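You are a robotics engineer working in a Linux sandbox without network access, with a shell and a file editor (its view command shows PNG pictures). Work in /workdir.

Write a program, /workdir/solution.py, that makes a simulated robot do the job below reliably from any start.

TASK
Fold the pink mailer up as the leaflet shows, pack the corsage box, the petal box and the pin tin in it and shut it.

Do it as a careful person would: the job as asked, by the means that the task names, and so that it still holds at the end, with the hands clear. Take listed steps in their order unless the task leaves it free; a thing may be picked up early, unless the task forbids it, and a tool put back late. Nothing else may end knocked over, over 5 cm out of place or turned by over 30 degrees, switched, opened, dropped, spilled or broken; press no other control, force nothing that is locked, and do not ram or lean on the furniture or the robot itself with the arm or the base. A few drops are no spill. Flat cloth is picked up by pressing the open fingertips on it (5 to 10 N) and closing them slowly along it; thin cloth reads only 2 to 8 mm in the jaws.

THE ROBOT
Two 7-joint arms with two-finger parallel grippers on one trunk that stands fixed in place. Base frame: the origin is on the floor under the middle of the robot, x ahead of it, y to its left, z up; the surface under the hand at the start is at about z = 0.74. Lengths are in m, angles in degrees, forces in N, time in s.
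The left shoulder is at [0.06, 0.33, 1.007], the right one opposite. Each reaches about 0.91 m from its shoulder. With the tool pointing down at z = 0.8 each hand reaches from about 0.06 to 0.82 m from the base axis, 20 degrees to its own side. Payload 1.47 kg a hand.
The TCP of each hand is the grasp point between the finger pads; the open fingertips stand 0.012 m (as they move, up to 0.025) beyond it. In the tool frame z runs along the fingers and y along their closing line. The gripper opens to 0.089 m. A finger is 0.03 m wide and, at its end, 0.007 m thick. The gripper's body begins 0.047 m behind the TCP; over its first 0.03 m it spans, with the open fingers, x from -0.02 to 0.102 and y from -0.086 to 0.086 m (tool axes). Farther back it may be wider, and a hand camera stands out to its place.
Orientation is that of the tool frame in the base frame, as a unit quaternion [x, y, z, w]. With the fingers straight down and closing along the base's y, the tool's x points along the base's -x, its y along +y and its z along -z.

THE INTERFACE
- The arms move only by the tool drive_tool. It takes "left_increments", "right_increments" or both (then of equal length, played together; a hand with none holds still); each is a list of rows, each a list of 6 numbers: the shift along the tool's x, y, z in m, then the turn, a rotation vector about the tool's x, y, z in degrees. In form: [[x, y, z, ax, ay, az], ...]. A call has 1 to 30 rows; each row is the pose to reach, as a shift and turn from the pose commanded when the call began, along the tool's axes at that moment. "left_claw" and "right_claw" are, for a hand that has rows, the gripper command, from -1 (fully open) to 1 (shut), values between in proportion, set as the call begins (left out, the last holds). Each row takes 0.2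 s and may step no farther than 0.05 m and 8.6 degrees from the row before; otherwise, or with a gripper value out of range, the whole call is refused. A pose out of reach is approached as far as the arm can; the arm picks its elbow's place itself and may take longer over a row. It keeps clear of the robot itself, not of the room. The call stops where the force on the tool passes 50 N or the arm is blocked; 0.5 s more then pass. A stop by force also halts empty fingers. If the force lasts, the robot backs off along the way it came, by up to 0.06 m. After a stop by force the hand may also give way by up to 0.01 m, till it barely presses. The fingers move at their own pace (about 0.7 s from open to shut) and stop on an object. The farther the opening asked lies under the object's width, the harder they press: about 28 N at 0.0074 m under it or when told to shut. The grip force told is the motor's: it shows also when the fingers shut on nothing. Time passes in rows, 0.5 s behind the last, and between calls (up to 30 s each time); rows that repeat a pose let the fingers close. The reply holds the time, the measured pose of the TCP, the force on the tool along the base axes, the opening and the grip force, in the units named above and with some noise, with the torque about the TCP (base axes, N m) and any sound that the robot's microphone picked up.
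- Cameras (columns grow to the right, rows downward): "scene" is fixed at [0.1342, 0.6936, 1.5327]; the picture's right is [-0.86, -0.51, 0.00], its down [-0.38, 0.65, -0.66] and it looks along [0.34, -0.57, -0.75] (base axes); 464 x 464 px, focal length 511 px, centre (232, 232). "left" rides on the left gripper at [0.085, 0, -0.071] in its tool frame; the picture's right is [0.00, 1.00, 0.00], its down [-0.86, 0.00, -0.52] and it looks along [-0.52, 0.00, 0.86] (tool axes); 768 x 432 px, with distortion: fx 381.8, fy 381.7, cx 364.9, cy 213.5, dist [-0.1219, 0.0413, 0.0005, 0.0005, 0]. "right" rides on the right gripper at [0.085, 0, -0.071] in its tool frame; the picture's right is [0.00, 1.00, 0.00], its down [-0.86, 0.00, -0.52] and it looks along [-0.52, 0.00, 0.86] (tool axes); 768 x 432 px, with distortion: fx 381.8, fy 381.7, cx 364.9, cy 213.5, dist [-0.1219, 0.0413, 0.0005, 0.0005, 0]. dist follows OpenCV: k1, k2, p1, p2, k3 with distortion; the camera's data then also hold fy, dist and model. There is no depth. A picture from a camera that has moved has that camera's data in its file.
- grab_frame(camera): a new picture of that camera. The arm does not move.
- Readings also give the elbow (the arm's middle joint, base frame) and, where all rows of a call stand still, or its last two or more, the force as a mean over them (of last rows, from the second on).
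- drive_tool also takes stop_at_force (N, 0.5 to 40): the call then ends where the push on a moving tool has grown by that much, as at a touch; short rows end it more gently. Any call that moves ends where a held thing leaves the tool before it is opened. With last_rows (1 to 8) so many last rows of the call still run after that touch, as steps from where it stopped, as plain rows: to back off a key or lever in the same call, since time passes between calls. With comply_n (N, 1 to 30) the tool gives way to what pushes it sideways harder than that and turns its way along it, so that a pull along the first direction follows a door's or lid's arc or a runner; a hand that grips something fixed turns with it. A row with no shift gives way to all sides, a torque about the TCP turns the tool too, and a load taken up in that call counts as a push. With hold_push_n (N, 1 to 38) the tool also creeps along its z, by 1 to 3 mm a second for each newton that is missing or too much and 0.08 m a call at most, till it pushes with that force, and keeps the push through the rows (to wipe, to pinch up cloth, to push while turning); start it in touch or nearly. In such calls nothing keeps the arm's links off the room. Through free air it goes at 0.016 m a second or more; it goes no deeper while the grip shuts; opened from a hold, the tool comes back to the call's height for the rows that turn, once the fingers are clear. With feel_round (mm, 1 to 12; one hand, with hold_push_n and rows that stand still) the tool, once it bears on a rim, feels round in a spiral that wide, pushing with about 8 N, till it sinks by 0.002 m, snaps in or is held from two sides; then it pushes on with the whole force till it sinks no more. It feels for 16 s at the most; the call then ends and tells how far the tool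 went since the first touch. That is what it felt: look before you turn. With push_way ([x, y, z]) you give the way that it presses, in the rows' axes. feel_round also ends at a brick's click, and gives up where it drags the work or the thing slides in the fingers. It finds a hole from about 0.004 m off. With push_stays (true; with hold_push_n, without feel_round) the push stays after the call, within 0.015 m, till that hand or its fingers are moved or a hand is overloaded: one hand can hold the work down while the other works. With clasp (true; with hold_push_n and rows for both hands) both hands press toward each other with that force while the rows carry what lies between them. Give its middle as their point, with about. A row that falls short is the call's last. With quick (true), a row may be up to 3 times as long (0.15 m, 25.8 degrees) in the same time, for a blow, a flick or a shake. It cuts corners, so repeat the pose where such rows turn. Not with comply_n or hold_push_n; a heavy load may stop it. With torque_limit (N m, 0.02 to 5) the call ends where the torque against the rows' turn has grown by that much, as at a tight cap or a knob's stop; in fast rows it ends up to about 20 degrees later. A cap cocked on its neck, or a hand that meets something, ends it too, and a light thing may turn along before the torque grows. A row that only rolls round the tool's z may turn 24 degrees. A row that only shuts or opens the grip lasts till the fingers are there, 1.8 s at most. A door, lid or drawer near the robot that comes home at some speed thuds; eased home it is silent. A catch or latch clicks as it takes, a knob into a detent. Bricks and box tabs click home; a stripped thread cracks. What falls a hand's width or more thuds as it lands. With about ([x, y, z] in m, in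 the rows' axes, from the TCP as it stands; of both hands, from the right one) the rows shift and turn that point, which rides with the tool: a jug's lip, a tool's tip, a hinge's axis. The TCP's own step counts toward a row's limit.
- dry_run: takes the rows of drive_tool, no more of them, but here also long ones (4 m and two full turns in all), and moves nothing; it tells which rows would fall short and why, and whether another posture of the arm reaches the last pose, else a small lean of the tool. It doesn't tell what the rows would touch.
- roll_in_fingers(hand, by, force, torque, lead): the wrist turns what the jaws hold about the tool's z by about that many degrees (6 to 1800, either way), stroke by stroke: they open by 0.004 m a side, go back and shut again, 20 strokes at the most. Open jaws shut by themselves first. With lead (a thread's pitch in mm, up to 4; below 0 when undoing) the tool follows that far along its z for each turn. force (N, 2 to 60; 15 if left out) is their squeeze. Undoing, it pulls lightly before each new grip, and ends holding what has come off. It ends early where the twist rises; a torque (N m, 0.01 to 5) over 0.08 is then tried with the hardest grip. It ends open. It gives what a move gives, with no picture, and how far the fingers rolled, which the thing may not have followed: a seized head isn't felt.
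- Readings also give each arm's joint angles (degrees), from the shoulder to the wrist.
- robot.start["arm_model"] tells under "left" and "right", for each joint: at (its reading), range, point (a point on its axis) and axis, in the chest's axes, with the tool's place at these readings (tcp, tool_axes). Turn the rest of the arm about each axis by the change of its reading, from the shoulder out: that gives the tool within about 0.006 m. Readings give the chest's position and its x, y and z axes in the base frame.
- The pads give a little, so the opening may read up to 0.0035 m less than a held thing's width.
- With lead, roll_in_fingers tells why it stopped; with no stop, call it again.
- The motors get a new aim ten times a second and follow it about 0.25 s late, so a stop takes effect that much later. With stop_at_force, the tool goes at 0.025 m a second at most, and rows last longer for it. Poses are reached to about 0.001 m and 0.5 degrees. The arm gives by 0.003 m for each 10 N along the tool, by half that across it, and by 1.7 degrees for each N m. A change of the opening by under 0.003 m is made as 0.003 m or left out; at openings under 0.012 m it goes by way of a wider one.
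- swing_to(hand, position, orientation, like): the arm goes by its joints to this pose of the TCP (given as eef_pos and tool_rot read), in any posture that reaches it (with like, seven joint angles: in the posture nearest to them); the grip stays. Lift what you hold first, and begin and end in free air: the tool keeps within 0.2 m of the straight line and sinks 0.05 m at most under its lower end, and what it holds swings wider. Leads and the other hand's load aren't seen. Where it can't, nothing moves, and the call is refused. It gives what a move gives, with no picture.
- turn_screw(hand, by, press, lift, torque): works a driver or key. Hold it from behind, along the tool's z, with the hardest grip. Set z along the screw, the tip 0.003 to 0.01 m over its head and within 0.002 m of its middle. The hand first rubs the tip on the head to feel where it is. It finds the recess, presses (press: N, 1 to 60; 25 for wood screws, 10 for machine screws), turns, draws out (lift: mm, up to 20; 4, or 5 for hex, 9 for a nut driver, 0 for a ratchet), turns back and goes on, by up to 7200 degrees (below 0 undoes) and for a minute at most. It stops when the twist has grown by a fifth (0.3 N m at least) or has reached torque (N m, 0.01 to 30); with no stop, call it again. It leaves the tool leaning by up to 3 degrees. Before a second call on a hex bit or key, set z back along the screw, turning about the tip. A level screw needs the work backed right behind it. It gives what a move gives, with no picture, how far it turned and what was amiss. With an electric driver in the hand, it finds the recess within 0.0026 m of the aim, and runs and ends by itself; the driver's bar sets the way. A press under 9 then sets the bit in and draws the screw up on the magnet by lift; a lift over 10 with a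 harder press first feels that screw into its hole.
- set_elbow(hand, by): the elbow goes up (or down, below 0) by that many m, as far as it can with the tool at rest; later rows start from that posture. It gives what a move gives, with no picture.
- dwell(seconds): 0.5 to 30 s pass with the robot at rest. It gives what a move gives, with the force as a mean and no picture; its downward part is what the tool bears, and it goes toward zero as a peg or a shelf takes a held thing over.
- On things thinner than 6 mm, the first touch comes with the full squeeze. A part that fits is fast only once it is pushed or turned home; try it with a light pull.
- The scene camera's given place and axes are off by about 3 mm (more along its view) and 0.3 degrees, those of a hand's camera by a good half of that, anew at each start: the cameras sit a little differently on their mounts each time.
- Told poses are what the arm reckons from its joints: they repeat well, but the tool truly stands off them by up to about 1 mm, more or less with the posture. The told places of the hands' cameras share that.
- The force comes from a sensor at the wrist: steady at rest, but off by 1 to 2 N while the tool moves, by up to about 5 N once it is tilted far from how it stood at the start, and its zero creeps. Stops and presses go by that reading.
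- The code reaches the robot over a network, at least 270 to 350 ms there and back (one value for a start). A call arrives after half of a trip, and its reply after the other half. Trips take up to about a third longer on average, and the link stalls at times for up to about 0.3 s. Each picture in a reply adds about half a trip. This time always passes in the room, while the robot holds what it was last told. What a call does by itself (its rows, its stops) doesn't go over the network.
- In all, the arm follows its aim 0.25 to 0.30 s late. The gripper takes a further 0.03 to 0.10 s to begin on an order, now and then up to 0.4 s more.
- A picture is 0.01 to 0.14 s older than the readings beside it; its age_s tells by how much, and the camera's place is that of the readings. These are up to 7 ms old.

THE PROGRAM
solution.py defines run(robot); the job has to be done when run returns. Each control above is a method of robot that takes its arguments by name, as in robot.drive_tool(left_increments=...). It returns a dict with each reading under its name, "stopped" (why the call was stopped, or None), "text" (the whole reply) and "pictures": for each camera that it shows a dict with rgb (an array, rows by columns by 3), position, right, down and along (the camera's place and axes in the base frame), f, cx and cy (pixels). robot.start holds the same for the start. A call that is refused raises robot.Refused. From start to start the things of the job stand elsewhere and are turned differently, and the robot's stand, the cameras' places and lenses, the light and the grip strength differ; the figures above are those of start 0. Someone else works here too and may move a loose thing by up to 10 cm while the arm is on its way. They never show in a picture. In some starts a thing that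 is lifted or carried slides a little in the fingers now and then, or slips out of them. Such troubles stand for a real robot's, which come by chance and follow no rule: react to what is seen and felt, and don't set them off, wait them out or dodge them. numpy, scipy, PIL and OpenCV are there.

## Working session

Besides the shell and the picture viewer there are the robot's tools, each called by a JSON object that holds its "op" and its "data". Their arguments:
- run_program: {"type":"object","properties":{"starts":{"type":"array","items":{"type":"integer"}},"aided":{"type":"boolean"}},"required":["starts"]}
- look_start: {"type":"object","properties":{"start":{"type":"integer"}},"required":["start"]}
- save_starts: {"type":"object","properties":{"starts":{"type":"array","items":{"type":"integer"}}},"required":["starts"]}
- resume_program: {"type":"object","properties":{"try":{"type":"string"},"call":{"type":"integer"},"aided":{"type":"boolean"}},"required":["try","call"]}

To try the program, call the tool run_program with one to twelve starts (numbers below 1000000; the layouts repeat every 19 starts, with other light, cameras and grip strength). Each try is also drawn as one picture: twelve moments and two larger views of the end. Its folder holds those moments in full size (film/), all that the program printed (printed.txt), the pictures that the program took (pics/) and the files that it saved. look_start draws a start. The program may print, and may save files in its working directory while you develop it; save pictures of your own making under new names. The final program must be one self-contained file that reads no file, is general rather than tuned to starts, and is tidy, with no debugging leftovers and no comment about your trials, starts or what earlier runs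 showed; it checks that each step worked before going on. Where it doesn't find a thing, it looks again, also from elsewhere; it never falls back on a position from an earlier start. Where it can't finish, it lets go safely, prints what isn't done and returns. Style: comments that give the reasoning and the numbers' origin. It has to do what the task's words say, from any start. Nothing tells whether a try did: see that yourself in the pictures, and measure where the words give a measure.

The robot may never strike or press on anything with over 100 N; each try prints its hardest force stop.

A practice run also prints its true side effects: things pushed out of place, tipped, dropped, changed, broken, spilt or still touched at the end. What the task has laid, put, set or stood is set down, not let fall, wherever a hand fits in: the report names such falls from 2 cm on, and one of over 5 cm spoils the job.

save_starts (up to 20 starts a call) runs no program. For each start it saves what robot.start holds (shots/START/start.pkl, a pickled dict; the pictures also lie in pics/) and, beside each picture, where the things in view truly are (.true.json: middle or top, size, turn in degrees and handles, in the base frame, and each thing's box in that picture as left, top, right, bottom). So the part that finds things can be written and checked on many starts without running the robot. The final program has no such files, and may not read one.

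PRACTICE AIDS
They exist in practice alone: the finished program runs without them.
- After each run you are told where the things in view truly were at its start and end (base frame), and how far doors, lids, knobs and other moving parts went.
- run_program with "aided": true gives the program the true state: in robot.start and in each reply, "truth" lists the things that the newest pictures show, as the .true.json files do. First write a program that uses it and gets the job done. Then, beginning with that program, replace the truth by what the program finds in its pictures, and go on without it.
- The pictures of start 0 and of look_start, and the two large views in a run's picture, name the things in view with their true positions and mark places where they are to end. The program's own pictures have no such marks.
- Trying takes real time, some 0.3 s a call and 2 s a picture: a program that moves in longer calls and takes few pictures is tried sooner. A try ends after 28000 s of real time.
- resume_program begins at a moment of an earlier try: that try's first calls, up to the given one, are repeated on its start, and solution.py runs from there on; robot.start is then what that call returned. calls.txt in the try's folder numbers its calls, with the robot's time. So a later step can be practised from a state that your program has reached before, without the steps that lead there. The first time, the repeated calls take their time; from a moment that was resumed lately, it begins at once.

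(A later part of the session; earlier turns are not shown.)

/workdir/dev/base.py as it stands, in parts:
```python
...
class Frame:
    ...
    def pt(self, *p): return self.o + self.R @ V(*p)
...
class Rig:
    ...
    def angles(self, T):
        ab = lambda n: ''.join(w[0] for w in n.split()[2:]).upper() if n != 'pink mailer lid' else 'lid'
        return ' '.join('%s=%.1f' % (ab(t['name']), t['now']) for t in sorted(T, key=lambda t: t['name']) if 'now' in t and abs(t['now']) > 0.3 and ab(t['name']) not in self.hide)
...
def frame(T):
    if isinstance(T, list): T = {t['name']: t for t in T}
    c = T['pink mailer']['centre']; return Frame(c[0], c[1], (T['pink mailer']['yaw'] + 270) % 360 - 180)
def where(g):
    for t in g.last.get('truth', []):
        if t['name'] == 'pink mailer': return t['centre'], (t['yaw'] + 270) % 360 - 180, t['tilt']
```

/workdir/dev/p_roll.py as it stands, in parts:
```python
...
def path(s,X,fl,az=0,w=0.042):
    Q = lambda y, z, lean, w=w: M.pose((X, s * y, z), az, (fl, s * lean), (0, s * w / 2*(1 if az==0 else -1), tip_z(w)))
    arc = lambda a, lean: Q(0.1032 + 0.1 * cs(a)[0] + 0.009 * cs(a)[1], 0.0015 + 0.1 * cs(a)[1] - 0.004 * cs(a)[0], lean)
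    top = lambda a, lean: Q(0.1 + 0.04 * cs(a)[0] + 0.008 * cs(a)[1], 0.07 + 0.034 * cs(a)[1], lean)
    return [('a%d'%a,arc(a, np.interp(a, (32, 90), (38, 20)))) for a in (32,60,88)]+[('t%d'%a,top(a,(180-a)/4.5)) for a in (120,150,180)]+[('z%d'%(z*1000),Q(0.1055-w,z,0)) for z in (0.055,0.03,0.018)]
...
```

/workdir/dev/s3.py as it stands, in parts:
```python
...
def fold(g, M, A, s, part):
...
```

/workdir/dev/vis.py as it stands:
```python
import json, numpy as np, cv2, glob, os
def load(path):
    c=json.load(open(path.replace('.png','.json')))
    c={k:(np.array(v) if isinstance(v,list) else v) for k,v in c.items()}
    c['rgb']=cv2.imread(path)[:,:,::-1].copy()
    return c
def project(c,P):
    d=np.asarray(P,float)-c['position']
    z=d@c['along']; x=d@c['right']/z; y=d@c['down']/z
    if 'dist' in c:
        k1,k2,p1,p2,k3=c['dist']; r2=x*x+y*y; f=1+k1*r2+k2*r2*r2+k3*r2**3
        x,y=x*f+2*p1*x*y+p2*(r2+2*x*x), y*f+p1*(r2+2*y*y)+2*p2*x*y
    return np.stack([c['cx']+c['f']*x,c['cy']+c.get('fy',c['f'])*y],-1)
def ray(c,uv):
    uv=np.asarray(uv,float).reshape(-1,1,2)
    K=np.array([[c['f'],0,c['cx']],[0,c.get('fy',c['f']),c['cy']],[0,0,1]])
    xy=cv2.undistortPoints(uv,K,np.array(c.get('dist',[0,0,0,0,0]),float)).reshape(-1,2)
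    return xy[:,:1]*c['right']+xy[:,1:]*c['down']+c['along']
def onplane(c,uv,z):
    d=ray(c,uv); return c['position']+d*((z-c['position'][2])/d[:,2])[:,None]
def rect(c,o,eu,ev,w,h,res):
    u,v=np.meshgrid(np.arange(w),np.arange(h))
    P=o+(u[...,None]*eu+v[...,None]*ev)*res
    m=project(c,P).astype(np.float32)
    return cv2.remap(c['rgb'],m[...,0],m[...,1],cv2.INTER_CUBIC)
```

View /tmp/a.png

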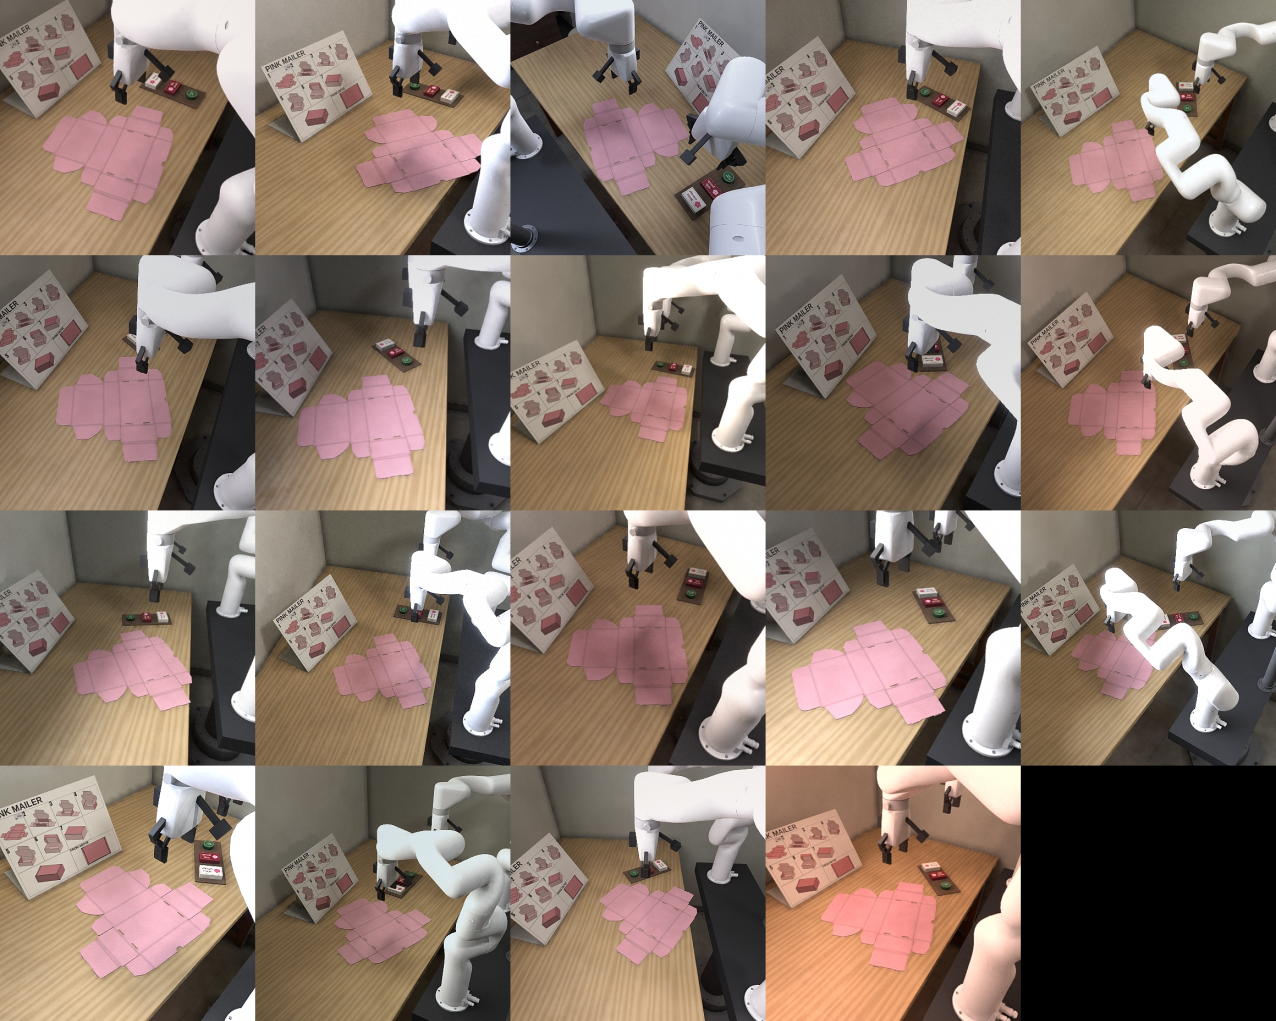

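```bash
cd /workdir; cat > dev/p_col.py <<'E'
import sys; sys.path.insert(0,'dev')
from vis import *; from base import *
import pickle
def chroma(rgb):
    L=np.log(rgb.astype(np.float32)+4); return np.stack([L[...,0]-L[...,1],L[...,2]-L[...,1],L.mean(-1)],-1)
def samp(c,P):
    uv=np.round(project(c,P)).astype(int); H,W=c['rgb'].shape[:2]
    ok=(uv[:,0]>=0)&(uv[:,0]<W)&(uv[:,1]>=0)&(uv[:,1]<H)&((P-c['position'])@c['along']>0)
    return chroma(c['rgb'][uv[ok,1],uv[ok,0]]) if ok.sum()>10 else np.full((1,3),np.nan)
np.set_printoptions(precision=2,suppress=True,linewidth=200)
for k in range(19):
    T={}
    for cam in ('scene','left','right'):
        J=json.load(open(f'shots/{k}/pics/000_{cam}.true.json')); J=J if isinstance(J,list) else J['things']
        T.update({t['name']:t for t in J})
    M=frame(T)
    for cam in ('scene','left'):
        c=load(f'shots/{k}/pics/000_{cam}.png')
        rng=np.random.default_rng(0)
        p=samp(c,np.array([M.pt(x,y,.003) for x,y in zip(rng.uniform(-.11,.28,600),rng.uniform(-.08,.08,600))]))
        w=samp(c,np.array([M.pt(x,y*s,0) for x,y,s in zip(rng.uniform(.08,.28,600),rng.uniform(.17,.24,600),rng.choice([1,-1],600))]))
        mp,mw=np.median(p,0),np.median(w,0)
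        print(k,cam,'wood',mw,'pink-wood',mp-mw,end=' | ')
    print()
E
python dev/p_col.py; head -c 900 shots/0/pics/000_scene.true.json
```

```text
0 scene wood [ 0.19 -0.27  4.9 ] pink-wood [0.14 0.33 0.19] | 0 left wood [ 0.21 -0.26  5.13] pink-wood [0.1  0.3  0.18] | 
1 scene wood [ 0.2  -0.32  4.84] pink-wood [0.11 0.38 0.31] | 1 left wood [ 0.17 -0.29  5.03] pink-wood [0.1  0.35 0.27] | 
2 scene wood [ 0.14 -0.19  4.75] pink-wood [0.13 0.33 0.28] | 2 left wood [ 0.17 -0.23  4.96] pink-wood [0.13 0.33 0.28] | 
3 scene wood [ 0.19 -0.28  4.81] pink-wood [0.13 0.34 0.3 ] | 3 left wood [ 0.18 -0.25  5.  ] pink-wood [0.11 0.3  0.25] | 
4 scene wood [ 0.17 -0.3   4.95] pink-wood [0.14 0.32 0.19] | 4 left wood [ 0.17 -0.33  5.08] pink-wood [0.11 0.31 0.17] | 
5 scene wood [ 0.16 -0.24  4.83] pink-wood [0.14 0.32 0.19] | 5 left wood [ 0.18 -0.23  5.06] pink-wood [0.1  0.29 0.17] | 
6 scene wood [ 0.16 -0.22  4.83] pink-wood [0.13 0.33 0.34] | 6 left wood [ 0.12 -0.15  5.03] pink-wood [0.15 0.25 0.25] | 
7 scene wood [ 0.22 -0.34  4.73] pink-wood [0.15 0.34 0.23] | 7 left wood [ 0.14 -0.28  4.81] pink-wood [0.14 0.34 0.2 ] | 
8 scene wood [ 0.21 -0.3   4.41] pink-wood [0.15 0.34 0.26] | 8 left wood [ 0.21 -0.31  4.81] pink-wood [0.12 0.35 0.26] | 
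9 scene wood [ 0.26 -0.33  4.6 ] pink-wood [0.13 0.34 0.3 ] | 9 left wood [ 0.2  -0.31  4.97] pink-wood [0.12 0.34 0.29] | 
10 scene wood [ 0.14 -0.25  5.01] pink-wood [0.14 0.32 0.13] | 10 left wood [ 0.17 -0.23  5.12] pink-wood [0.14 0.3  0.09] | 
11 scene wood [ 0.2  -0.32  4.75] pink-wood [0.13 0.35 0.24] | 11 left wood [ 0.18 -0.32  4.86] pink-wood [0.12 0.36 0.22] | 
12 scene wood [ 0.23 -0.29  4.68] pink-wood [0.16 0.33 0.07] | 12 left wood [ 0.2  -0.31  4.73] pink-wood [0.15 0.34 0.09] | 
13 scene wood [ 0.15 -0.24  5.2 ] pink-wood [0.12 0.31 0.19] | 13 left wood [ 0.14 -0.23  5.13] pink-wood [0.1  0.29 0.21] | 
14 scene wood [ 0.2  -0.32  4.59] pink-wood [0.1  0.36 0.43] | 14 left wood [ 0.21 -0.34  4.69] pink-wood [0.1  0.39 0.4 ] | 
15 scene wood [ 0.16 -0.28  5.05] pink-wood [0.12 0.35 0.24] | 15 left wood [ 0.13 -0.24  5.14] pink-wood [0.13 0.31 0.21] | 
16 scene wood [ 0.19 -0.34  4.58] pink-wood [0.12 0.35 0.34] | 16 left wood [ 0.2  -0.31  4.9 ] pink-wood [0.13 0.32 0.26] | 
17 scene wood [ 0.19 -0.28  4.88] pink-wood [0.13 0.34 0.25] | 17 left wood [ 0.16 -0.22  5.14] pink-wood [0.11 0.28 0.19] | 
18 scene wood [ 0.38 -0.38  5.05] pink-wood [0.11 0.33 0.16] | 18 left wood [ 0.19 -0.25  5.2 ] pink-wood [0.11 0.3  0.13] | 
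{"time_s": 0.0, "things": [{"name": "pink mailer", "centre": [0.419, 0.2, 0.741], "size": [0.206, 0.123, 0.003], "yaw": -79.0, "tilt": 0, "foot_top_z": [0.74, 0.743], "box": [184, 233, 283, 336]}, {"name": "corsage box", "centre": [0.517, -0.177, 0.756], "size": [0.08, 0.05, 0.02], "yaw": -90.0, "tilt": 0, "foot_top_z": [0.746, 0.766], "box": [264, 132, 295, 163]}, {"name": "pink mailer inside", "top": [0.423, 0.201, 0.743], "size": [0.162, 0.096], "yaw": -79.0}, {"name": "petal box", "centre": [0.432, -0.177, 0.755], "size": [0.075, 0.045, 0.018], "yaw": -90.0, "tilt": 0, "foot_top_z": [0.746, 0.764], "box": [298, 145, 330, 175]}, {"name": "pin tin", "centre": [0.347, -0.177, 0.754], "size": [0.046, 0.045, 0.017], "yaw": -90.0, "tilt": 0, "foot_top_z": [0.746, 0.763], "box": [338, 163, 359, 182]}, {"name": "order board", "centre": [0.432, -0.177, 0.743], "size": [0.11, 0.26, 0.006], "ya
```

```bash
mkdir -p /workdir/fin; cd /workdir; cat > fin/a_geom.py <<'E'
import math

import cv2
import numpy as np
from scipy.spatial.transform import Rotation as Rot

TABLE = 0.74                       # height of the table top (task text)
HAND = {1: 'left', -1: 'right'}    # a side is +1 for left and -1 for right, as y is
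SIDE = {1: 'L', -1: 'R'}


# ---------------------------------------------------------------- geometry

def V(*a):
    return np.array(a, float)


def cs(degrees):
    return V(math.cos(math.radians(degrees)), math.sin(math.radians(degrees)))


def spin(axis, degrees):
    return cv2.Rodrigues(np.asarray(axis, float) * math.radians(degrees))[0]


def wrap(degrees, period=360):
    return (degrees + period / 2) % period - period / 2


def turn_between(A, B):
    return math.degrees(math.acos(min(1, max(-1, (np.trace(A.T @ B) - 1) / 2))))


class Pose:
    """A tool pose: the point `at` (tool axes) lies at p, the camera side heads
    to az, and the wrist leans from the upright by `lean` degrees along x, y."""

    def __init__(self, p, az, lean=(0, 0), at=(0, 0, 0)):
        self.p, self.az, self.lean, self.at = V(*p), float(az), V(*lean), V(*at)
        self.R = spin((-lean[1], lean[0], 0), 1) @ spin((0, 0, 1), az) @ np.diag([1., -1, -1])
        self.tcp = self.p - self.R @ self.at

    @staticmethod
    def of(tcp, R, az_near):
        up = -R[:, 2]
        s = math.hypot(up[0], up[1])
        lean = up[:2] / max(s, 1e-9) * math.degrees(math.atan2(s, up[2]))
        x = spin((-lean[1], lean[0], 0), -1) @ R[:, 0]
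        return Pose(tcp, az_near + wrap(math.degrees(math.atan2(x[1], x[0])) - az_near), lean)

    def put(self, p, at):
        return Pose(p, self.az, self.lean, at)

    def about(self, at):
        return self.put(self.tcp + self.R @ V(*at), at)

    def moved(self, d):
        return self.put(self.p + V(*d), self.at)

    def up(self, d):
        return self.moved((0, 0, d))

    def back(self, d):
        return self.moved(-d * self.R[:, 2])

    def toward(self, b, s):
        a = self.about(b.at)
        return Pose(a.p + s * (b.p - a.p), a.az + s * (b.az - a.az), a.lean + s * (b.lean - a.lean), b.at)

    def turned(self, axis, degrees, point):
        Q = spin(axis, degrees)
        return Pose.of(point + Q @ (self.tcp - point), Q @ self.R, self.az + degrees * axis[2]).about(self.at)


class Frame:
    """Axes on the table. The mailer's: origin under the middle of its floor,
    x toward the lid, y to the left."""

    def __init__(self, x, y, psi):
        self.o, self.psi, self.R = V(x, y, TABLE), psi, spin((0, 0, 1), psi)

    def pt(self, *p):
        return self.o + self.R @ V(*p)

    def vec(self, *d):
        return self.R @ V(*d)

    def local(self, p):
        return (np.asarray(p) - self.o) @ self.R

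    def pose(self, p, az, lean=(0, 0), at=(0, 0, 0)):
        return Pose(self.pt(*p), az + self.psi, self.R[:2, :2] @ V(*lean), at)

    def gap(self, other):
        """How far the two frames differ at the box's ends, 0.1 m from the middle."""
        return np.linalg.norm(self.o - other.o) + 0.1 * math.radians(abs(wrap(self.psi - other.psi)))
E
ls runs/*/pics/*.true.json 2>/dev/null | wc -l; for r in runs/0{02,03,04,05,06,07,08,09,10,11,12}_start0; do echo $r $(ls $r/pics/*.png 2>/dev/null | xargs -n1 basename | tr '\n' ' '); done
```

```text
0
runs/002_start0 000_left.png 000_right.png 000_scene.png 004_left.png 006_left.png 008_left.png 011_left.png 014_left.png 016_left.png 019_left.png 021_left.png 024_left.png 026_left.png 029_left.png 030_scene.png
runs/003_start0 000_left.png 000_right.png 000_scene.png 021_left.png 023_scene.png 031_left.png 033_left.png 036_left.png 038_left.png 040_left.png 043_left.png 045_left.png 047_left.png 050_left.png 052_left.png 054_left.png 057_left.png 059_left.png 060_scene.png 061_right.png
runs/004_start0 000_left.png 000_right.png 000_scene.png 029_left.png 031_left.png 054_left.png 056_left.png 079_left.png 081_left.png 103_left.png 105_left.png
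runs/005_start0 000_left.png 000_right.png 000_scene.png 023_left.png 025_left.png 043_left.png 046_left.png 064_left.png 066_left.png 085_left.png 087_left.png
runs/006_start0 000_left.png 000_right.png 000_scene.png 019_left.png 024_left.png 029_left.png 030_left.png 032_left.png
runs/007_start0 000_left.png 000_right.png 000_scene.png 006_right.png 008_right.png 011_right.png 019_right.png 038_right.png 040_right.png
runs/008_start0 000_left.png 000_right.png 000_scene.png 007_left.png
runs/009_start0 000_left.png 000_right.png 000_scene.png 008_left.png 013_left.png 046_left.png 047_scene.png
runs/010_start0 000_left.png 000_right.png 000_scene.png 010_left.png 026_left.png
runs/011_start0 000_left.png 000_right.png 000_scene.png 007_left.png 010_left.png 012_left.png 020_scene.png 021_left.png 029_scene.png 030_right.png 052_left.png 053_scene.png
runs/012_start0 000_left.png 000_right.png 000_scene.png 004_right.png 005_scene.png 006_left.png
```

```bash
cd /workdir; cat > dev/p_out.py <<'E'
import sys; sys.path.insert(0,'dev')
from vis import *; from geo import *
def truthM(k):
    T={}
    for cam in ('scene','left','right'):
        T.update({t['name']:t for t in json.load(open(f'shots/{k}/pics/000_{cam}.true.json'))['things']})
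    return frame(T)
if __name__=='__main__':
    res=.0004; W,H=1130,1240; acc=np.zeros((H,W,3)); n=np.zeros((H,W)); 
    ref=np.zeros((H,W),np.uint8)
    px=lambda P:np.array([((x/1000+.135)/res,(.248-y/1000)/res) for x,y in P])
    for nm,p in PAN.items(): cv2.fillPoly(ref,[np.round(px(p[3])).astype(np.int32)],255)
    reff=cv2.GaussianBlur(ref.astype(np.float32)/255,(0,0),3)
    for k in range(19):
      for cam in ('left',):
        M=truthM(k); c=load(f'shots/{k}/pics/000_{cam}.png')
        im=rect(c,M.pt(-.135,.248,.003),M.vec(1,0,0),M.vec(0,-1,0),W,H,res).astype(np.float32)
        L=np.log(im+4); a=L[...,0]-L[...,1]; b=L[...,2]-L[...,1]
        ok=(im.max(-1)>75)&(a>0.08); ok=cv2.erode(ok.astype(np.uint8),np.ones((3,3)))>0
        ok=cv2.morphologyEx(ok.astype(np.uint8),cv2.MORPH_CLOSE,np.ones((15,15)))>0; ok=cv2.erode(ok.astype(np.uint8),np.ones((15,15)))>0
        p=np.clip((b+.28)/.33,0,1)
        try: cc,Wp=cv2.findTransformECC(reff,p.astype(np.float32),np.eye(2,3,dtype=np.float32),cv2.MOTION_AFFINE,(3,40,1e-5),ok.astype(np.uint8),5)
        except Exception as e: print(k,'fail'); continue
        print(k,round(cc,3),np.round(Wp,3).ravel())
        if cc<.93: continue
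        w=lambda I:cv2.warpAffine(I,Wp,(W,H),flags=cv2.INTER_LINEAR|cv2.WARP_INVERSE_MAP)
        m=w(ok.astype(np.float32)); acc+=w(im)*m[...,None]; n+=m
    out=(acc/np.maximum(n,1e-3)[...,None]).clip(0,255).astype(np.uint8)[...,::-1].copy()
    cv2.imwrite('dev/blank_avg.png',out)
    for nm,p in PAN.items(): cv2.polylines(out,[np.round(px(p[3])*16).astype(np.int32)],True,(255,0,0),1,cv2.LINE_AA,4)
    cv2.imwrite('/tmp/a.png',out)
E
python dev/p_out.py
```

```text
0 0.986 [ 1.002e+00 -6.000e-03 -8.213e+00  9.000e-03  1.002e+00 -4.348e+00]
1 0.99 [ 9.930e-01  2.000e-03 -8.270e+00  1.000e-03  9.930e-01 -1.114e+00]
2 0.989 [ 1.009e+00  5.000e-03 -7.323e+00 -6.000e-03  1.008e+00 -5.128e+00]
3 0.97 [ 9.980e-01  7.000e-03 -7.947e+00 -3.000e-03  9.960e-01  3.282e+00]
4 0.985 [ 1.001e+00  5.000e-03  2.215e+00 -1.000e-03  1.000e+00 -7.590e+00]
5 0.981 [ 9.990e-01  5.000e-03 -4.069e+00 -3.000e-03  1.002e+00  7.360e-01]
6 0.967 [ 9.9800e-01 -5.0000e-03  8.0580e+00  4.0000e-03  1.0010e+00 -1.1152e+01]
7 0.992 [ 1.003 -0.003  1.744  0.003  0.997 -1.993]
8 0.975 [ 9.960e-01 -2.000e-03  5.741e+00  0.000e+00  9.980e-01 -1.365e+00]
9 0.987 [ 9.930e-01  6.000e-03 -5.885e+00 -7.000e-03  9.980e-01  7.295e+00]
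10 0.981 [ 9.930e-01  2.000e-03 -1.381e+00  1.000e-03  9.960e-01 -1.738e+00]
11 0.986 [ 1.006 -0.005 -0.213  0.007  1.009 -4.314]
12 0.988 [ 1.005e+00 -0.000e+00 -7.900e+00 -1.000e-03  1.003e+00 -3.829e+00]
13 0.983 [ 9.9800e-01 -0.0000e+00  3.5370e+00  2.0000e-03  1.0010e+00 -1.0208e+01]
14 0.982 [ 0.992  0.007 -4.837 -0.007  0.994  3.734]
15 0.98 [ 0.997 -0.013  5.57   0.013  1.004 -1.127]
16 0.972 [ 9.960e-01  2.000e-03  1.640e-01 -4.000e-03  9.980e-01  3.067e+00]
17 0.971 [ 1.000e+00  2.000e-03 -7.646e+00 -4.000e-03  9.920e-01  6.573e+00]
18 0.984 [ 0.993  0.    -2.57  -0.     0.996 10.526]
```

View /tmp/a.png

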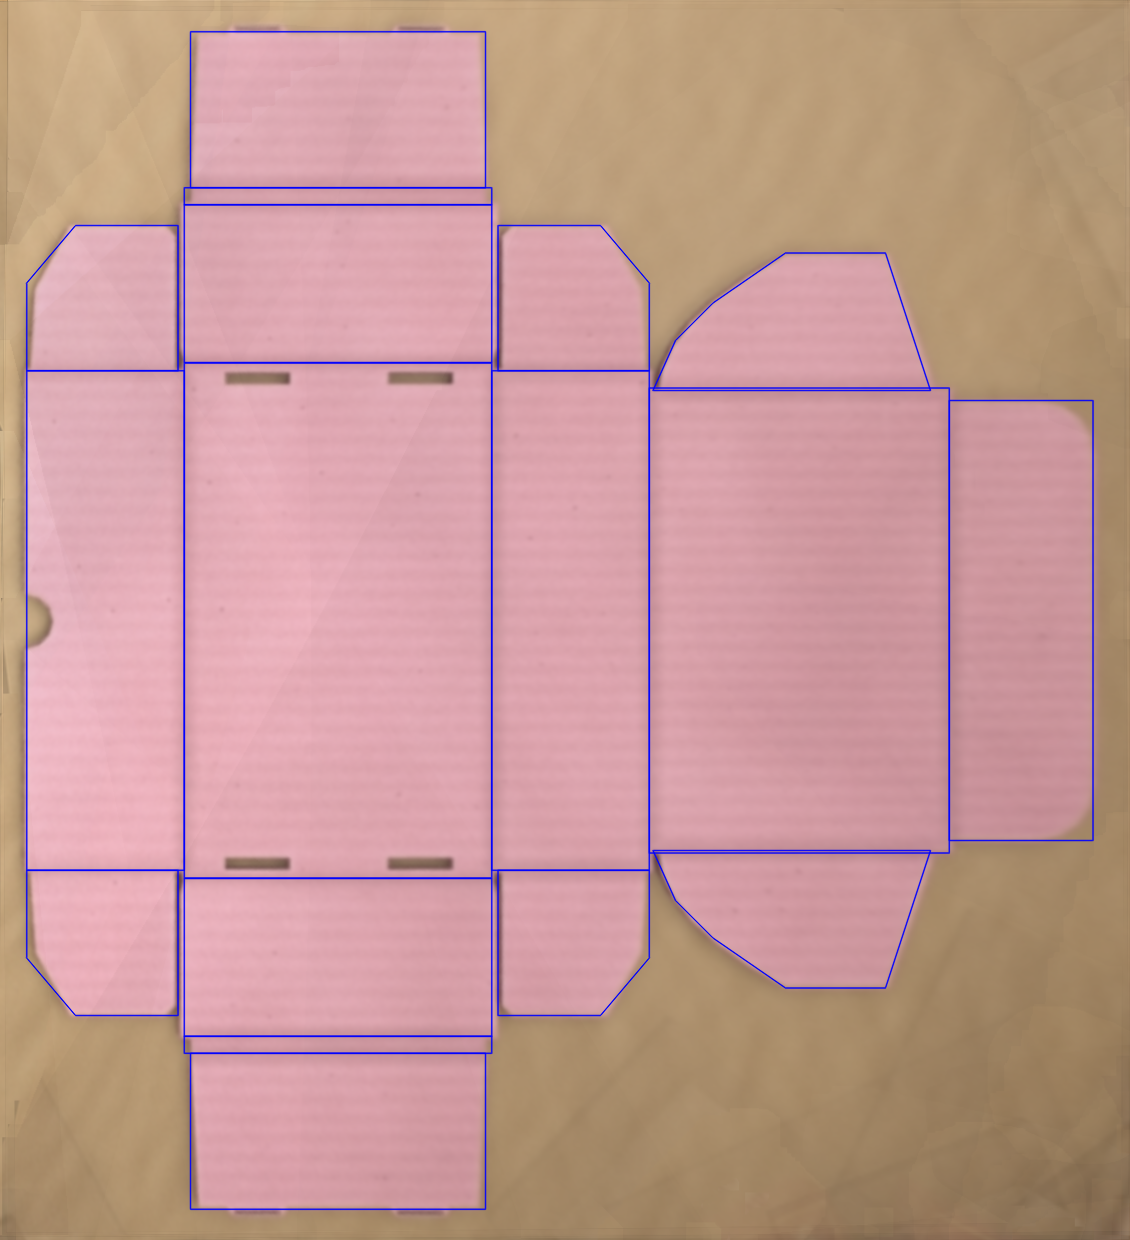

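```bash
cd /workdir; cat > dev/p_out2.py <<'E'
import cv2,numpy as np
from scipy.ndimage import map_coordinates as mc
im=cv2.imread('dev/blank_avg.png')[...,::-1].astype(np.float32); L=np.log(im+4); b=L[...,2]-L[...,1]
p=(b+.27)/.33
def cross(a,c):
    out=[]
    for s in (1,-1):
        t=np.linspace(0,1,400); x=a[0]+t*(c[0]-a[0]); y=s*(a[1]+t*(c[1]-a[1]))
        v=mc(p,[(248-y)/.4,(x+135)/.4],order=1); i=np.argmax(v<.5); out.append((x[i],abs(y[i])))
    return np.round(np.mean(out,0),1).tolist()
print('FW',[cross((-110,y),(-133,y)) for y in (20,50,90,98)])
print('FE',[cross((-100,y),(-133,y)) for y in (103,115,130,140,150,155)],[cross((x,140),(x,170)) for x in (-100,-85,-70)])
print('BE',[cross((100,y),(128,y)) for y in (108,115,130,140,150,155)],[cross((x,140),(x,170)) for x in (100,85,70)])
print('ear in',[cross((-75,y),(-55,y)) for y in (120,140,150)],[cross((75,y),(55,y)) for y in (120,140,150)])
print('OW',[(cross((-50,y),(-70,y)),cross((50,y),(70,y))) for y in (162,164,170,176,200,230)])
print('IW',[cross((x,220),(x,246)) for x in (-50,-32,0,32,50)])
print('wing top',[cross((x,120),(x,160)) for x in (182,200,216)])
print('wing far',[cross((200,y),(260,y)) for y in (96,110,125,142)])
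print('wing near',[cross((190,y),(120,y)) for y in (104,108,112,120,127,135,142)])
print('lid',cross((241,80),(241,100)))
print('TF',[cross((x,60),(x,100)) for x in (250,270,280,286,292,297)],[cross((280,y),(315,y)) for y in (0,50,66,72,78)])
E
python dev/p_out2.py
```

```text
FW [[-125.6, 20.0], [-125.5, 50.0], [-125.5, 90.0], [-125.4, 98.0]]
FE [[-123.5, 103.0], [-122.6, 115.0], [-121.6, 130.0], [-117.4, 140.0], [-111.9, 150.0], [-109.0, 155.0]] [[-100.0, 158.2], [-85.0, 158.2], [-70.0, 158.1]]
BE [[123.5, 108.0], [123.0, 115.0], [121.9, 130.0], [117.8, 140.0], [112.3, 150.0], [109.6, 155.0]] [[100.0, 158.3], [85.0, 158.3], [70.0, 158.0]]
ear in [[-75.0, 120.0], [-75.0, 140.0], [-75.0, 150.0]] [[75.0, 120.0], [75.0, 140.0], [75.0, 150.0]]
OW [([-63.6, 162.0], [64.2, 162.0]), ([-63.6, 164.0], [64.1, 164.0]), ([-59.4, 170.0], [59.8, 170.0]), ([-59.3, 176.0], [59.6, 176.0]), ([-58.2, 200.0], [58.5, 200.0]), ([-56.8, 230.0], [57.1, 230.0])]
IW [[-50.0, 235.2], [-32.0, 237.8], [0.0, 235.2], [32.0, 237.8], [50.0, 235.1]]
wing top [[182.0, 146.9], [200.0, 146.9], [216.0, 146.8]]
wing far [[238.2, 96.0], [233.3, 110.0], [228.1, 125.0], [222.0, 142.0]]
wing near [[129.9, 104.0], [131.9, 108.0], [134.3, 112.0], [140.8, 120.0], [148.3, 127.0], [159.0, 135.0], [170.3, 142.0]]
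lid [241.0, 93.5]
TF [[250.0, 88.2], [270.0, 88.2], [280.0, 88.0], [286.0, 87.1], [292.0, 84.5], [297.0, 80.5]] [[302.8, 0.0], [302.9, 50.0], [302.8, 66.0], [301.7, 72.0], [298.9, 78.0]]
```

```bash
cd /workdir; cat > fin/b_model.py <<'E'


# ---------------------------------------------------------------- the mailer as a model

CARD = 0.003                       # thickness; the hinges lie in its middle
LID_HINGE = V(0.0635, 0, 0.0645)   # in the mailer's axes, with the back wall up


class Panel:
    """One convex panel, given in mm as it lies in the flat blank."""

    def __init__(self, parent, hinge, axis, outline):
        self.parent, self.axis = parent, axis
        self.hinge = V(*hinge, 1.5) / 1000
        c = np.array(outline, float) / 1000
        e = np.roll(c, -1, 0) - c
        n = np.c_[e[:, 1], -e[:, 0]] / np.linalg.norm(e, axis=1)[:, None]
        self.corners, self.normals = c, n * np.sign((c[0] - c.mean(0)) @ n[0])
        self.limits = (c * self.normals).sum(1)

    def holds(self, xy):
        return (xy @ self.normals.T <= self.limits).all(1)


def build_blank():
    """The panels, parents first. An angle is 0 when flat and 90 when folded up.
    The outlines are measured on pictures of the blank."""
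    def rect(x0, x1, y0, y1):
        return [(x0, y0), (x1, y0), (x1, y1), (x0, y1)]

    flap = [(244.5, 87.7), (284, 87.7), (293, 83.5), (299, 77), (302.3, 67)]
    ear = [(64.5, 99.9), (64.5, 157.7), (107.5, 157.7), (121, 133), (123.3, 99.9)]
    wing = [(239, 92), (220, 146.4), (177, 146.4), (159, 134.8), (141, 119.7), (131, 105), (126.5, 92)]
    P = {'floor': Panel(None, (0, 0), None, rect(-61.5, 61.5, -103.2, 103.2)),
         'front': Panel('floor', (-61.5, 0), (0, 1, 0), rect(-125, -61.5, -99.9, 99.9)),
         'back': Panel('floor', (61.5, 0), (0, -1, 0), rect(61.5, 124.5, -99.9, 99.9)),
         'lid': Panel('back', (124.5, 0), (0, -1, 0), rect(124.5, 244.5, -92.5, 92.5)),
         'flap': Panel('lid', (244.5, 0), (0, -1, 0), flap + [(x, -y) for x, y in flap[::-1]])}
    for s, n in SIDE.items():
        for name, parent, y0, outline in (
                ('front ear', 'front', 99.9, [(-x, y) for x, y in ear]),
                ('back ear', 'back', 99.9, ear),
                ('outer', 'floor', 103.2, rect(-63.4, 63.4, 103.2, 166.3)),
                ('top', n + ' outer', 166.3, rect(-59.2, 59.2, 166.3, 173.1)),
                ('inner', n + ' top', 173.1, [(-59.2, 173.1), (59.2, 173.1), (56.3, 234.7), (-56.3, 234.7)]),
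                ('wing', 'lid', 92, wing)):
            P[n + ' ' + name] = Panel(parent, (0, s * y0), (s, 0, 0), [(x, s * y) for x, y in outline])

    # Every 4 mm along each outline: the point, its outward normal, and whether
    # it is a cut edge (those show the flutes in black and white) or a fold.
    for name, p in P.items():
        xy, out = [], []
        for a, b, n in zip(p.corners, np.roll(p.corners, -1, 0), p.normals):
            k = max(1, round(np.linalg.norm(b - a) / 0.004))
            xy += [a + (b - a) * (i + 0.5) / k for i in range(k)]
            out += [n] * k
        xy, out = np.array(xy), np.array(out)
        keep = np.hypot(xy[:, 0] + 0.125, xy[:, 1]) > 0.013           # not the thumb notch
        keep &= (abs(xy[:, 1]) < 0.234) | (abs(abs(xy[:, 0]) - 0.032) > 0.012)   # nor the tabs
        p.rim, p.out = xy[keep], out[keep]
        p.cut = ~np.any([q.holds(p.rim + 0.0005 * p.out) for q in P.values() if q is not p], 0)
    return P


PANELS = build_blank()


def place(state):
    """Rotation and shift of each panel for a state: x, y, psi and hinge angles."""
    out = {'floor': (spin((0, 0, 1), state['psi']), V(state['x'], state['y'], TABLE))}
    for name, p in PANELS.items():
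        if p.parent:
            R, t = out[p.parent]
            Q = spin(p.axis, state.get(name, 0))
            out[name] = R @ Q, R @ (p.hinge - Q @ p.hinge) + t
    return out


def faces(state):
    """Both faces of every panel, as polygons in the base frame."""
    return [np.c_[PANELS[n].corners, np.full(len(PANELS[n].corners), z)] @ R.T + t
            for n, (R, t) in place(state).items() for z in (0, CARD)]


def first_hit(placed, eye, rays):
    """Depth at which each ray meets the mailer, inf where it misses."""
    depth = np.full(len(rays), np.inf)
    for name, (R, t) in placed.items():
        o, d = (eye - t) @ R, rays @ R
        s = ((CARD if o[2] > CARD / 2 else 0) - o[2]) / np.where(abs(d[:, 2]) < 1e-9, 1e-9, d[:, 2])
        hit = (s > 0) & (s < depth) & PANELS[name].holds(o[:2] + s[:, None] * d[:, :2])
        depth[hit] = s[hit]
    return depth
E
cat > fin/c_see.py <<'E'


# ---------------------------------------------------------------- pictures

def chroma(rgb):
    """log(r/g), log(b/g) and log brightness: shade leaves the first two alone,
    and a colour cast only adds a constant to them."""
    L = np.log(cv2.GaussianBlur(rgb.astype(np.float32), (0, 0), 0.7) + 4)
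    return L[..., 0] - L[..., 1], L[..., 2] - L[..., 1], L.mean(-1)


def wood_colour(rgb):
    """The table's colour: the commonest of the bright yellow-brown tones."""
    a, b, light = (c[::3, ::3].ravel() for c in chroma(rgb))
    pick = (b < -0.08) & (a - b > 0.24) & (light > 3.9)
    if pick.mean() < 0.02:
        return None
    c = np.c_[a, b, light][pick]
    middle = np.median(c, 0)
    for _ in range(3):
        middle = np.median(c[np.linalg.norm(c[:, :2] - middle[:2], axis=1) < 0.15], 0)
    return middle


class View:
    """A picture without its distortion, with colours taken relative to the wood.
    `mount` corrects the camera's told place (m) and axes (degrees), in its own axes."""

    def __init__(self, camera, picture, wood, mount):
        self.camera, self.mount = camera, mount
        self.f, self.c = V(picture['f'], picture.get('fy', picture['f'])), V(picture['cx'], picture['cy'])
        self.rgb = np.ascontiguousarray(picture['rgb'])
        if picture.get('dist') is not None:
            K = np.array([[self.f[0], 0, self.c[0]], [0, self.f[1], self.c[1]], [0, 0, 1]])
            self.rgb = cv2.undistort(self.rgb, K, V(*picture['dist']))
        self.told_eye = V(*picture['position'])
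        self.told_axes = np.array([picture[k] for k in ('right', 'down', 'along')], float).T
        self.size = V(*self.rgb.shape[1::-1])
        self.a, self.b, self.light = (c - w for c, w in zip(chroma(self.rgb), wood.astype(np.float32)))
        # Against the wood at (0, 0), pink lies at (0.12, 0.33) and white or grey at (-0.18, 0.28).
        lit = np.clip((self.light + 2.1) / 0.4, 0, 1)
        self.pink = np.clip(np.minimum(self.b / 0.31, (self.a + 0.17) / 0.28), 0, 1) * lit
        self.wood = np.clip(1.6 - np.hypot(self.a, self.b) / 0.11, 0, 1) * lit

    @property
    def eye(self):
        return self.told_eye + self.told_axes @ self.mount[:3]

    @property
    def axes(self):
        return self.told_axes @ spin(self.mount[3:], 1)

    def project(self, points):
        q = (points - self.eye) @ self.axes
        return self.c + self.f * q[..., :2] / np.maximum(q[..., 2:], 0.01), q[..., 2]

    def rays(self, uv):
        return np.c_[(uv - self.c) / self.f, np.ones(len(uv))] @ self.axes.T

    def on_plane(self, uv, z):
        d = self.rays(np.atleast_2d(uv))
        return self.eye + d * ((z - self.eye[2]) / d[:, 2:])

    def inside(self, uv, margin=0):
        return ((uv >= margin) & (uv <= self.size - 1 - margin)).all(-1)

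    def sample(self, layer, uv):
        uv = uv.astype(np.float32)
        return cv2.remap(layer, uv[..., 0], uv[..., 1], cv2.INTER_LINEAR, borderMode=cv2.BORDER_REPLICATE)

    def outline(self, polygons, shrink=1):
        """Mask of what the polygons cover, in a picture `shrink` times smaller."""
        mask = np.zeros((int(self.size[1]) // shrink, int(self.size[0]) // shrink), np.uint8)
        uv, depth = self.project(np.concatenate(polygons))
        uv = np.round(np.clip((uv + 0.5) / shrink - 0.5, -4000, 4000) * 16).astype(np.int32)
        ends = np.cumsum([len(p) for p in polygons])
        for i, j in zip(np.r_[0, ends], ends):
            if depth[i:j].min() > 0.02:
                cv2.fillConvexPoly(mask, uv[i:j], 1, shift=4)
        return mask


def area_score(views, layers, polygons, shrink):
    """Sum of each view's layer over what the polygons cover."""
    return sum(float((layer * v.outline(polygons, shrink)).sum()) for v, layer in zip(views, layers))


def shrunk(layer, shrink):
    h, w = layer.shape[0] // shrink, layer.shape[1] // shrink
    return cv2.resize(layer[:h * shrink, :w * shrink], (w, h), interpolation=cv2.INTER_AREA)


def climb(score, state, steps, halvings):
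    """Pattern search: step along each unknown while that raises the score."""
    best, steps = score(state), dict(steps)
    for _ in range(halvings + 1):
        for _ in range(12):
            before = best
            for key, d in steps.items():
                for trial in ({**state, key: state.get(key, 0) + d}, {**state, key: state.get(key, 0) - d}):
                    s = score(trial)
                    if s > best:
                        best, state = s, trial
                        break
            if best == before:
                break
        steps = {k: d / 2 for k, d in steps.items()}
    return state, best


def rim_points(view, state):
    """The outline points at which this view should show pink giving way to something else."""
    placed, rows = place(state), []
    for i, (name, (R, t)) in enumerate(placed.items()):
        p, eye = PANELS[name], (view.eye - t) @ R
        z = CARD if eye[2] > CARD / 2 else 0
        rim, out = np.c_[p.rim, np.full(len(p.rim), z)], np.c_[p.out, np.zeros(len(p.rim))]
        along = np.c_[-p.out[:, 1], p.out[:, 0], np.zeros(len(p.rim))]
        (uv, depth), (ua, _), (uo, _), (ub, _) = (
            view.project(q @ R.T + t) for q in (rim, rim + 0.001 * along, rim + 0.001 * out, rim + V(0, 0, CARD - 2 * z)))
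        n = (ua - uv)[:, ::-1] * (1, -1)
        n /= np.linalg.norm(n, axis=1)[:, None] + 1e-9
        n *= np.sign(((uo - uv) * n).sum(1))[:, None]
        stripe = p.cut & (((ub - uv) * n).sum(1) > 3.5)
        ok = (depth > 0.04) & view.inside(uv, 5)
        rows.append(np.c_[np.full(len(uv), i), rim, uv, n, depth, stripe][ok])
    rows = np.concatenate(rows)
    uv, n, depth, stripe = rows[:, 4:6], rows[:, 6:8], rows[:, 8], rows[:, 9] > 0
    here, within, near, beyond = first_hit(
        placed, view.eye, view.rays(np.concatenate([uv + k * n for k in (-0.3, -4, 2.5, 6)]))).reshape(4, -1)
    ok = (here > depth - 0.004) & np.isfinite(within) & (stripe | (np.isinf(near) & np.isinf(beyond)))
    return rows[ok, 0].astype(int), rows[ok, 1:4], uv[ok], n[ok]


def find_edges(view, uv, n, reach):
    """Offset along each normal of the nearest clear step down from pink, and whether there is one."""
    k = np.arange(-reach - 3, reach + 4)
    p = view.sample(view.pink, uv[:, None] + k[:, None] * n[:, None])
    m = len(k)
    step = (p[:, :m - 5] + p[:, 1:m - 4]) / 2 - (p[:, 3:m - 2] + p[:, 4:m - 1]) / 2
    at = k[2:m - 3]
    best = np.argmax(step * np.exp(-0.5 * (at / reach) ** 2), 1)
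    i = np.arange(len(uv))
    fall = np.maximum(np.stack([p[i, best + j] - p[i, best + j + 1] for j in range(4)], 1), 0)
    return at[best] + fall @ V(-1.5, -0.5, 0.5, 1.5) / (fall.sum(1) + 1e-6), step[i, best] > 0.4


def fit_edges(views, state, spread, mounts=()):
    """Least squares on the pink edges. `spread` gives the unknowns and how far each may be off;
    the camera mounts given are solved for as well. Returns the state, the standard
    error of each unknown, and the share and count of edge points that agree."""
    keys, names = list(spread), list(PANELS)
    sigma = np.r_[list(spread.values()), [0.003, 0.003, 0.003, 0.3, 0.3, 0.3] * len(mounts)]
    x0 = np.concatenate([[state.get(k, 0) for k in keys], *mounts])
    x, state = x0.copy(), dict(state)

    def apply(x):
        state.update(zip(keys, x))
        for j, m in enumerate(mounts):
            m[:] = x[len(keys) + 6 * j:][:6]
        return np.array([np.c_[R, t] for R, t in place(state).values()])

    for reach in (16, 12, 8, 5, 4, 3):
        points = []
        for v in views:
            panel, local, uv, n = rim_points(v, state)
            if len(uv):
                offset, found = find_edges(v, uv, n, reach)
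                points.append((v, panel, np.c_[local, np.ones(len(uv))], uv + offset[:, None] * n, n, found))
        if not points:
            return state, dict(spread), 0.0, 0

        def misfit(x):
            T = apply(x)
            return np.concatenate([((v.project(np.einsum('nij,nj->ni', T[panel], local))[0] - goal) * n).sum(1)
                                   for v, panel, local, goal, n, _ in points])

        found = np.concatenate([p[5] for p in points])
        r = misfit(x)
        J = np.stack([(misfit(x + 0.01 * sigma * e) - r) / 0.01 for e in np.eye(len(x))], 1)
        d = np.zeros(len(x))
        for scale in (1, 0.5, 0.3):
            # Neighbouring points err alike, so ten of them count as one measurement of a pixel.
            w = 0.1 * found / (1 + ((r + J @ d) / (scale * reach)) ** 2) ** 2
            H = J.T @ (w[:, None] * J) + np.eye(len(x))
            d = -np.linalg.solve(H, J.T @ (w * r) + (x - x0) / sigma)
        x = x + d * sigma
        agree = found & (abs(misfit(x)) < 2)
    errors = dict(zip(keys, np.sqrt(np.diag(np.linalg.inv(H))) * sigma))
    return state, errors, float(agree.mean()), int(agree.sum())
E
sed -i 's/    keys, names = list(spread), list(PANELS)/    keys = list(spread)/' fin/c_see.py
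cat > dev/tv.py <<'E'
"""offline helpers on top of fin/"""
import glob, json, time, pickle, sys
for f in sorted(glob.glob('/workdir/fin/[a-d]_*.py')): exec(compile(open(f).read(), f, 'exec'))
np.set_printoptions(precision=2, suppress=True, linewidth=200)
def pic(path):
    c = json.load(open(path.replace('.png', '.json'))); c['rgb'] = cv2.imread(path)[:, :, ::-1].copy(); return c
def view(path, wood=None, mount=None):
    p = pic(path); cam = path.split('_')[-1][:-4]
    return View(cam, p, wood_colour(p['rgb']) if wood is None else wood, np.zeros(6) if mount is None else mount)
def things(k):
    T = {}
    for cam in ('scene', 'left', 'right'): T.update({t['name']: t for t in json.load(open(f'/workdir/shots/{k}/pics/000_{cam}.true.json'))['things']})
    return T
def true_state(T):
    m = T['pink mailer']; return dict(x=m['centre'][0], y=m['centre'][1], psi=wrap(m['yaw'] + 90))
def draw(v, state, layer=False):
    im = (v.rgb[..., ::-1] if not layer else (np.dstack([v.pink * 0, v.wood * .5, v.pink]) * 255).astype(np.uint8)).copy()
    _, _, uv, n = rim_points(v, state)
    if len(uv):
        off, ok = find_edges(v, uv, n, 3)
        for p, o, k in zip(uv, off, ok): cv2.circle(im, tuple(np.round(p * 16).astype(int).tolist()), 14, (0, 255, 0) if k and abs(o) < 2 else (255, 0, 0), -1, cv2.LINE_AA, 4)
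    return im
def sheet(ims, cols, path='/tmp/a.png', scale=1):
    ims = [cv2.copyMakeBorder(i[:432], 0, 0, 0, 768 - i.shape[1], 0) for i in ims]; ims += [ims[0] * 0] * (-len(ims) % cols)
    cv2.imwrite(path, cv2.resize(np.vstack([np.hstack(ims[i:i + cols]) for i in range(0, len(ims), cols)]), None, fx=scale, fy=scale, interpolation=cv2.INTER_AREA))
E
cat > dev/t1.py <<'E'
from tv import *
for k in range(19):
    S=true_state(things(k)); o=''
    for cam in ('left','scene'):
        v=view(f'/workdir/shots/{k}/pics/000_{cam}.png'); t=time.time()
        s,e,q,n=fit_edges([v],{**S,'x':S['x']+.004,'psi':S['psi']-1.5},dict(x=.02,y=.02,psi=10))
        o+=' | %s %s q=%.2f n=%d %.2fs'%(cam,V(1e3*(s['x']-S['x']),1e3*(s['y']-S['y']),s['psi']-S['psi']),q,n,time.time()-t)
    print(k,o)
E
cd dev; python t1.py
```

```text
0  | left [-3.32 -1.42 -0.5 ] q=0.89 n=272 0.04s | scene [ 0.82 -2.77 -0.42] q=0.98 n=404 0.04s
1  | left [-2.55  3.7   0.01] q=0.98 n=258 0.03s | scene [-10.58   4.14   0.05] q=0.89 n=357 0.04s
2  | left [1.27 0.26 0.49] q=0.94 n=251 0.03s | scene [-3.76  8.74  0.64] q=0.98 n=403 0.04s
3  | left [-1.93  0.46  0.38] q=0.96 n=308 0.04s | scene [  1.19 -10.85   0.58] q=0.99 n=398 0.04s
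4  | left [-1.29  3.73  0.14] q=0.88 n=318 0.04s | scene [ 2.5  -1.1  -0.14] q=0.96 n=393 0.04s
5  | left [-0.17 -0.65  0.15] q=0.96 n=325 0.04s | scene [-0.28 -5.7   0.22] q=0.94 n=388 0.04s
6  | left [-0.59  3.77 -0.23] q=0.95 n=392 0.04s | scene [ 3.99  8.67 -0.29] q=0.99 n=409 0.04s
7  | left [ 1.81  0.96 -0.17] q=0.98 n=265 0.03s | scene [-3.22 -5.37 -0.53] q=0.88 n=363 0.04s
8  | left [1.87 0.46 0.04] q=0.98 n=313 0.04s | scene [ 5.43 -5.6   0.24] q=0.99 n=401 0.04s
9  | left [-1.05 -2.47  0.34] q=0.80 n=334 0.04s | scene [-1.23 -3.53  0.47] q=0.94 n=387 0.04s
10  | left [-1.72  0.47 -0.02] q=0.98 n=318 0.04s | scene [-7.08  2.56 -0.04] q=0.96 n=388 0.04s
11  | left [-0.26  0.64 -0.83] q=0.72 n=252 0.04s | scene [-0.87  5.   -0.45] q=0.97 n=395 0.04s
12  | left [-0.99 -0.37 -0.1 ] q=0.80 n=216 0.03s | scene [ 6.16 -8.81 -0.06] q=0.97 n=404 0.04s
13  | left [-2.64  2.73 -0.04] q=0.90 n=282 0.04s | scene [ 5.85 -2.41 -0.3 ] q=0.91 n=376 0.04s
14  | left [-1.23  0.83  0.37] q=0.91 n=264 0.04s | scene [ 6.41  0.29 -0.1 ] q=0.61 n=247 0.04s
15  | left [-1.86 -2.66 -0.7 ] q=0.98 n=369 0.04s | scene [-2.94  0.27 -0.28] q=0.99 n=404 0.04s
16  | left [ 0.08 -0.52  0.26] q=0.90 n=292 0.04s | scene [-7.96 21.13  0.48] q=0.99 n=391 0.04s
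17  | left [-2.16  0.32  0.21] q=0.97 n=259 0.04s | scene [-2.7   3.15  0.22] q=0.95 n=387 0.04s
18  | left [-0.97 -3.87  0.05] q=0.89 n=266 0.04s | scene [ 5.81 -0.43 -0.36] q=0.08 n=34 0.04s
```

```bash
cd /workdir/dev; cat > t2.py <<'E'
from tv import *
ims=[]
for k,cam in ((18,'scene'),(14,'scene'),(11,'left'),(12,'left')):
    S=true_state(things(k)); v=view(f'/workdir/shots/{k}/pics/000_{cam}.png'); print(wood_colour(v.rgb))
    s,e,q,n=fit_edges([v],S,dict(x=.02,y=.02,psi=10)); ims+=[draw(v,s),draw(v,s,True)]
sheet(ims,2,scale=.8)
E
python t2.py
```

```text
[ 0.26 -0.18  4.86]
[ 0.2  -0.32  4.58]
[ 0.18 -0.32  4.86]
[ 0.2  -0.31  4.66]
```

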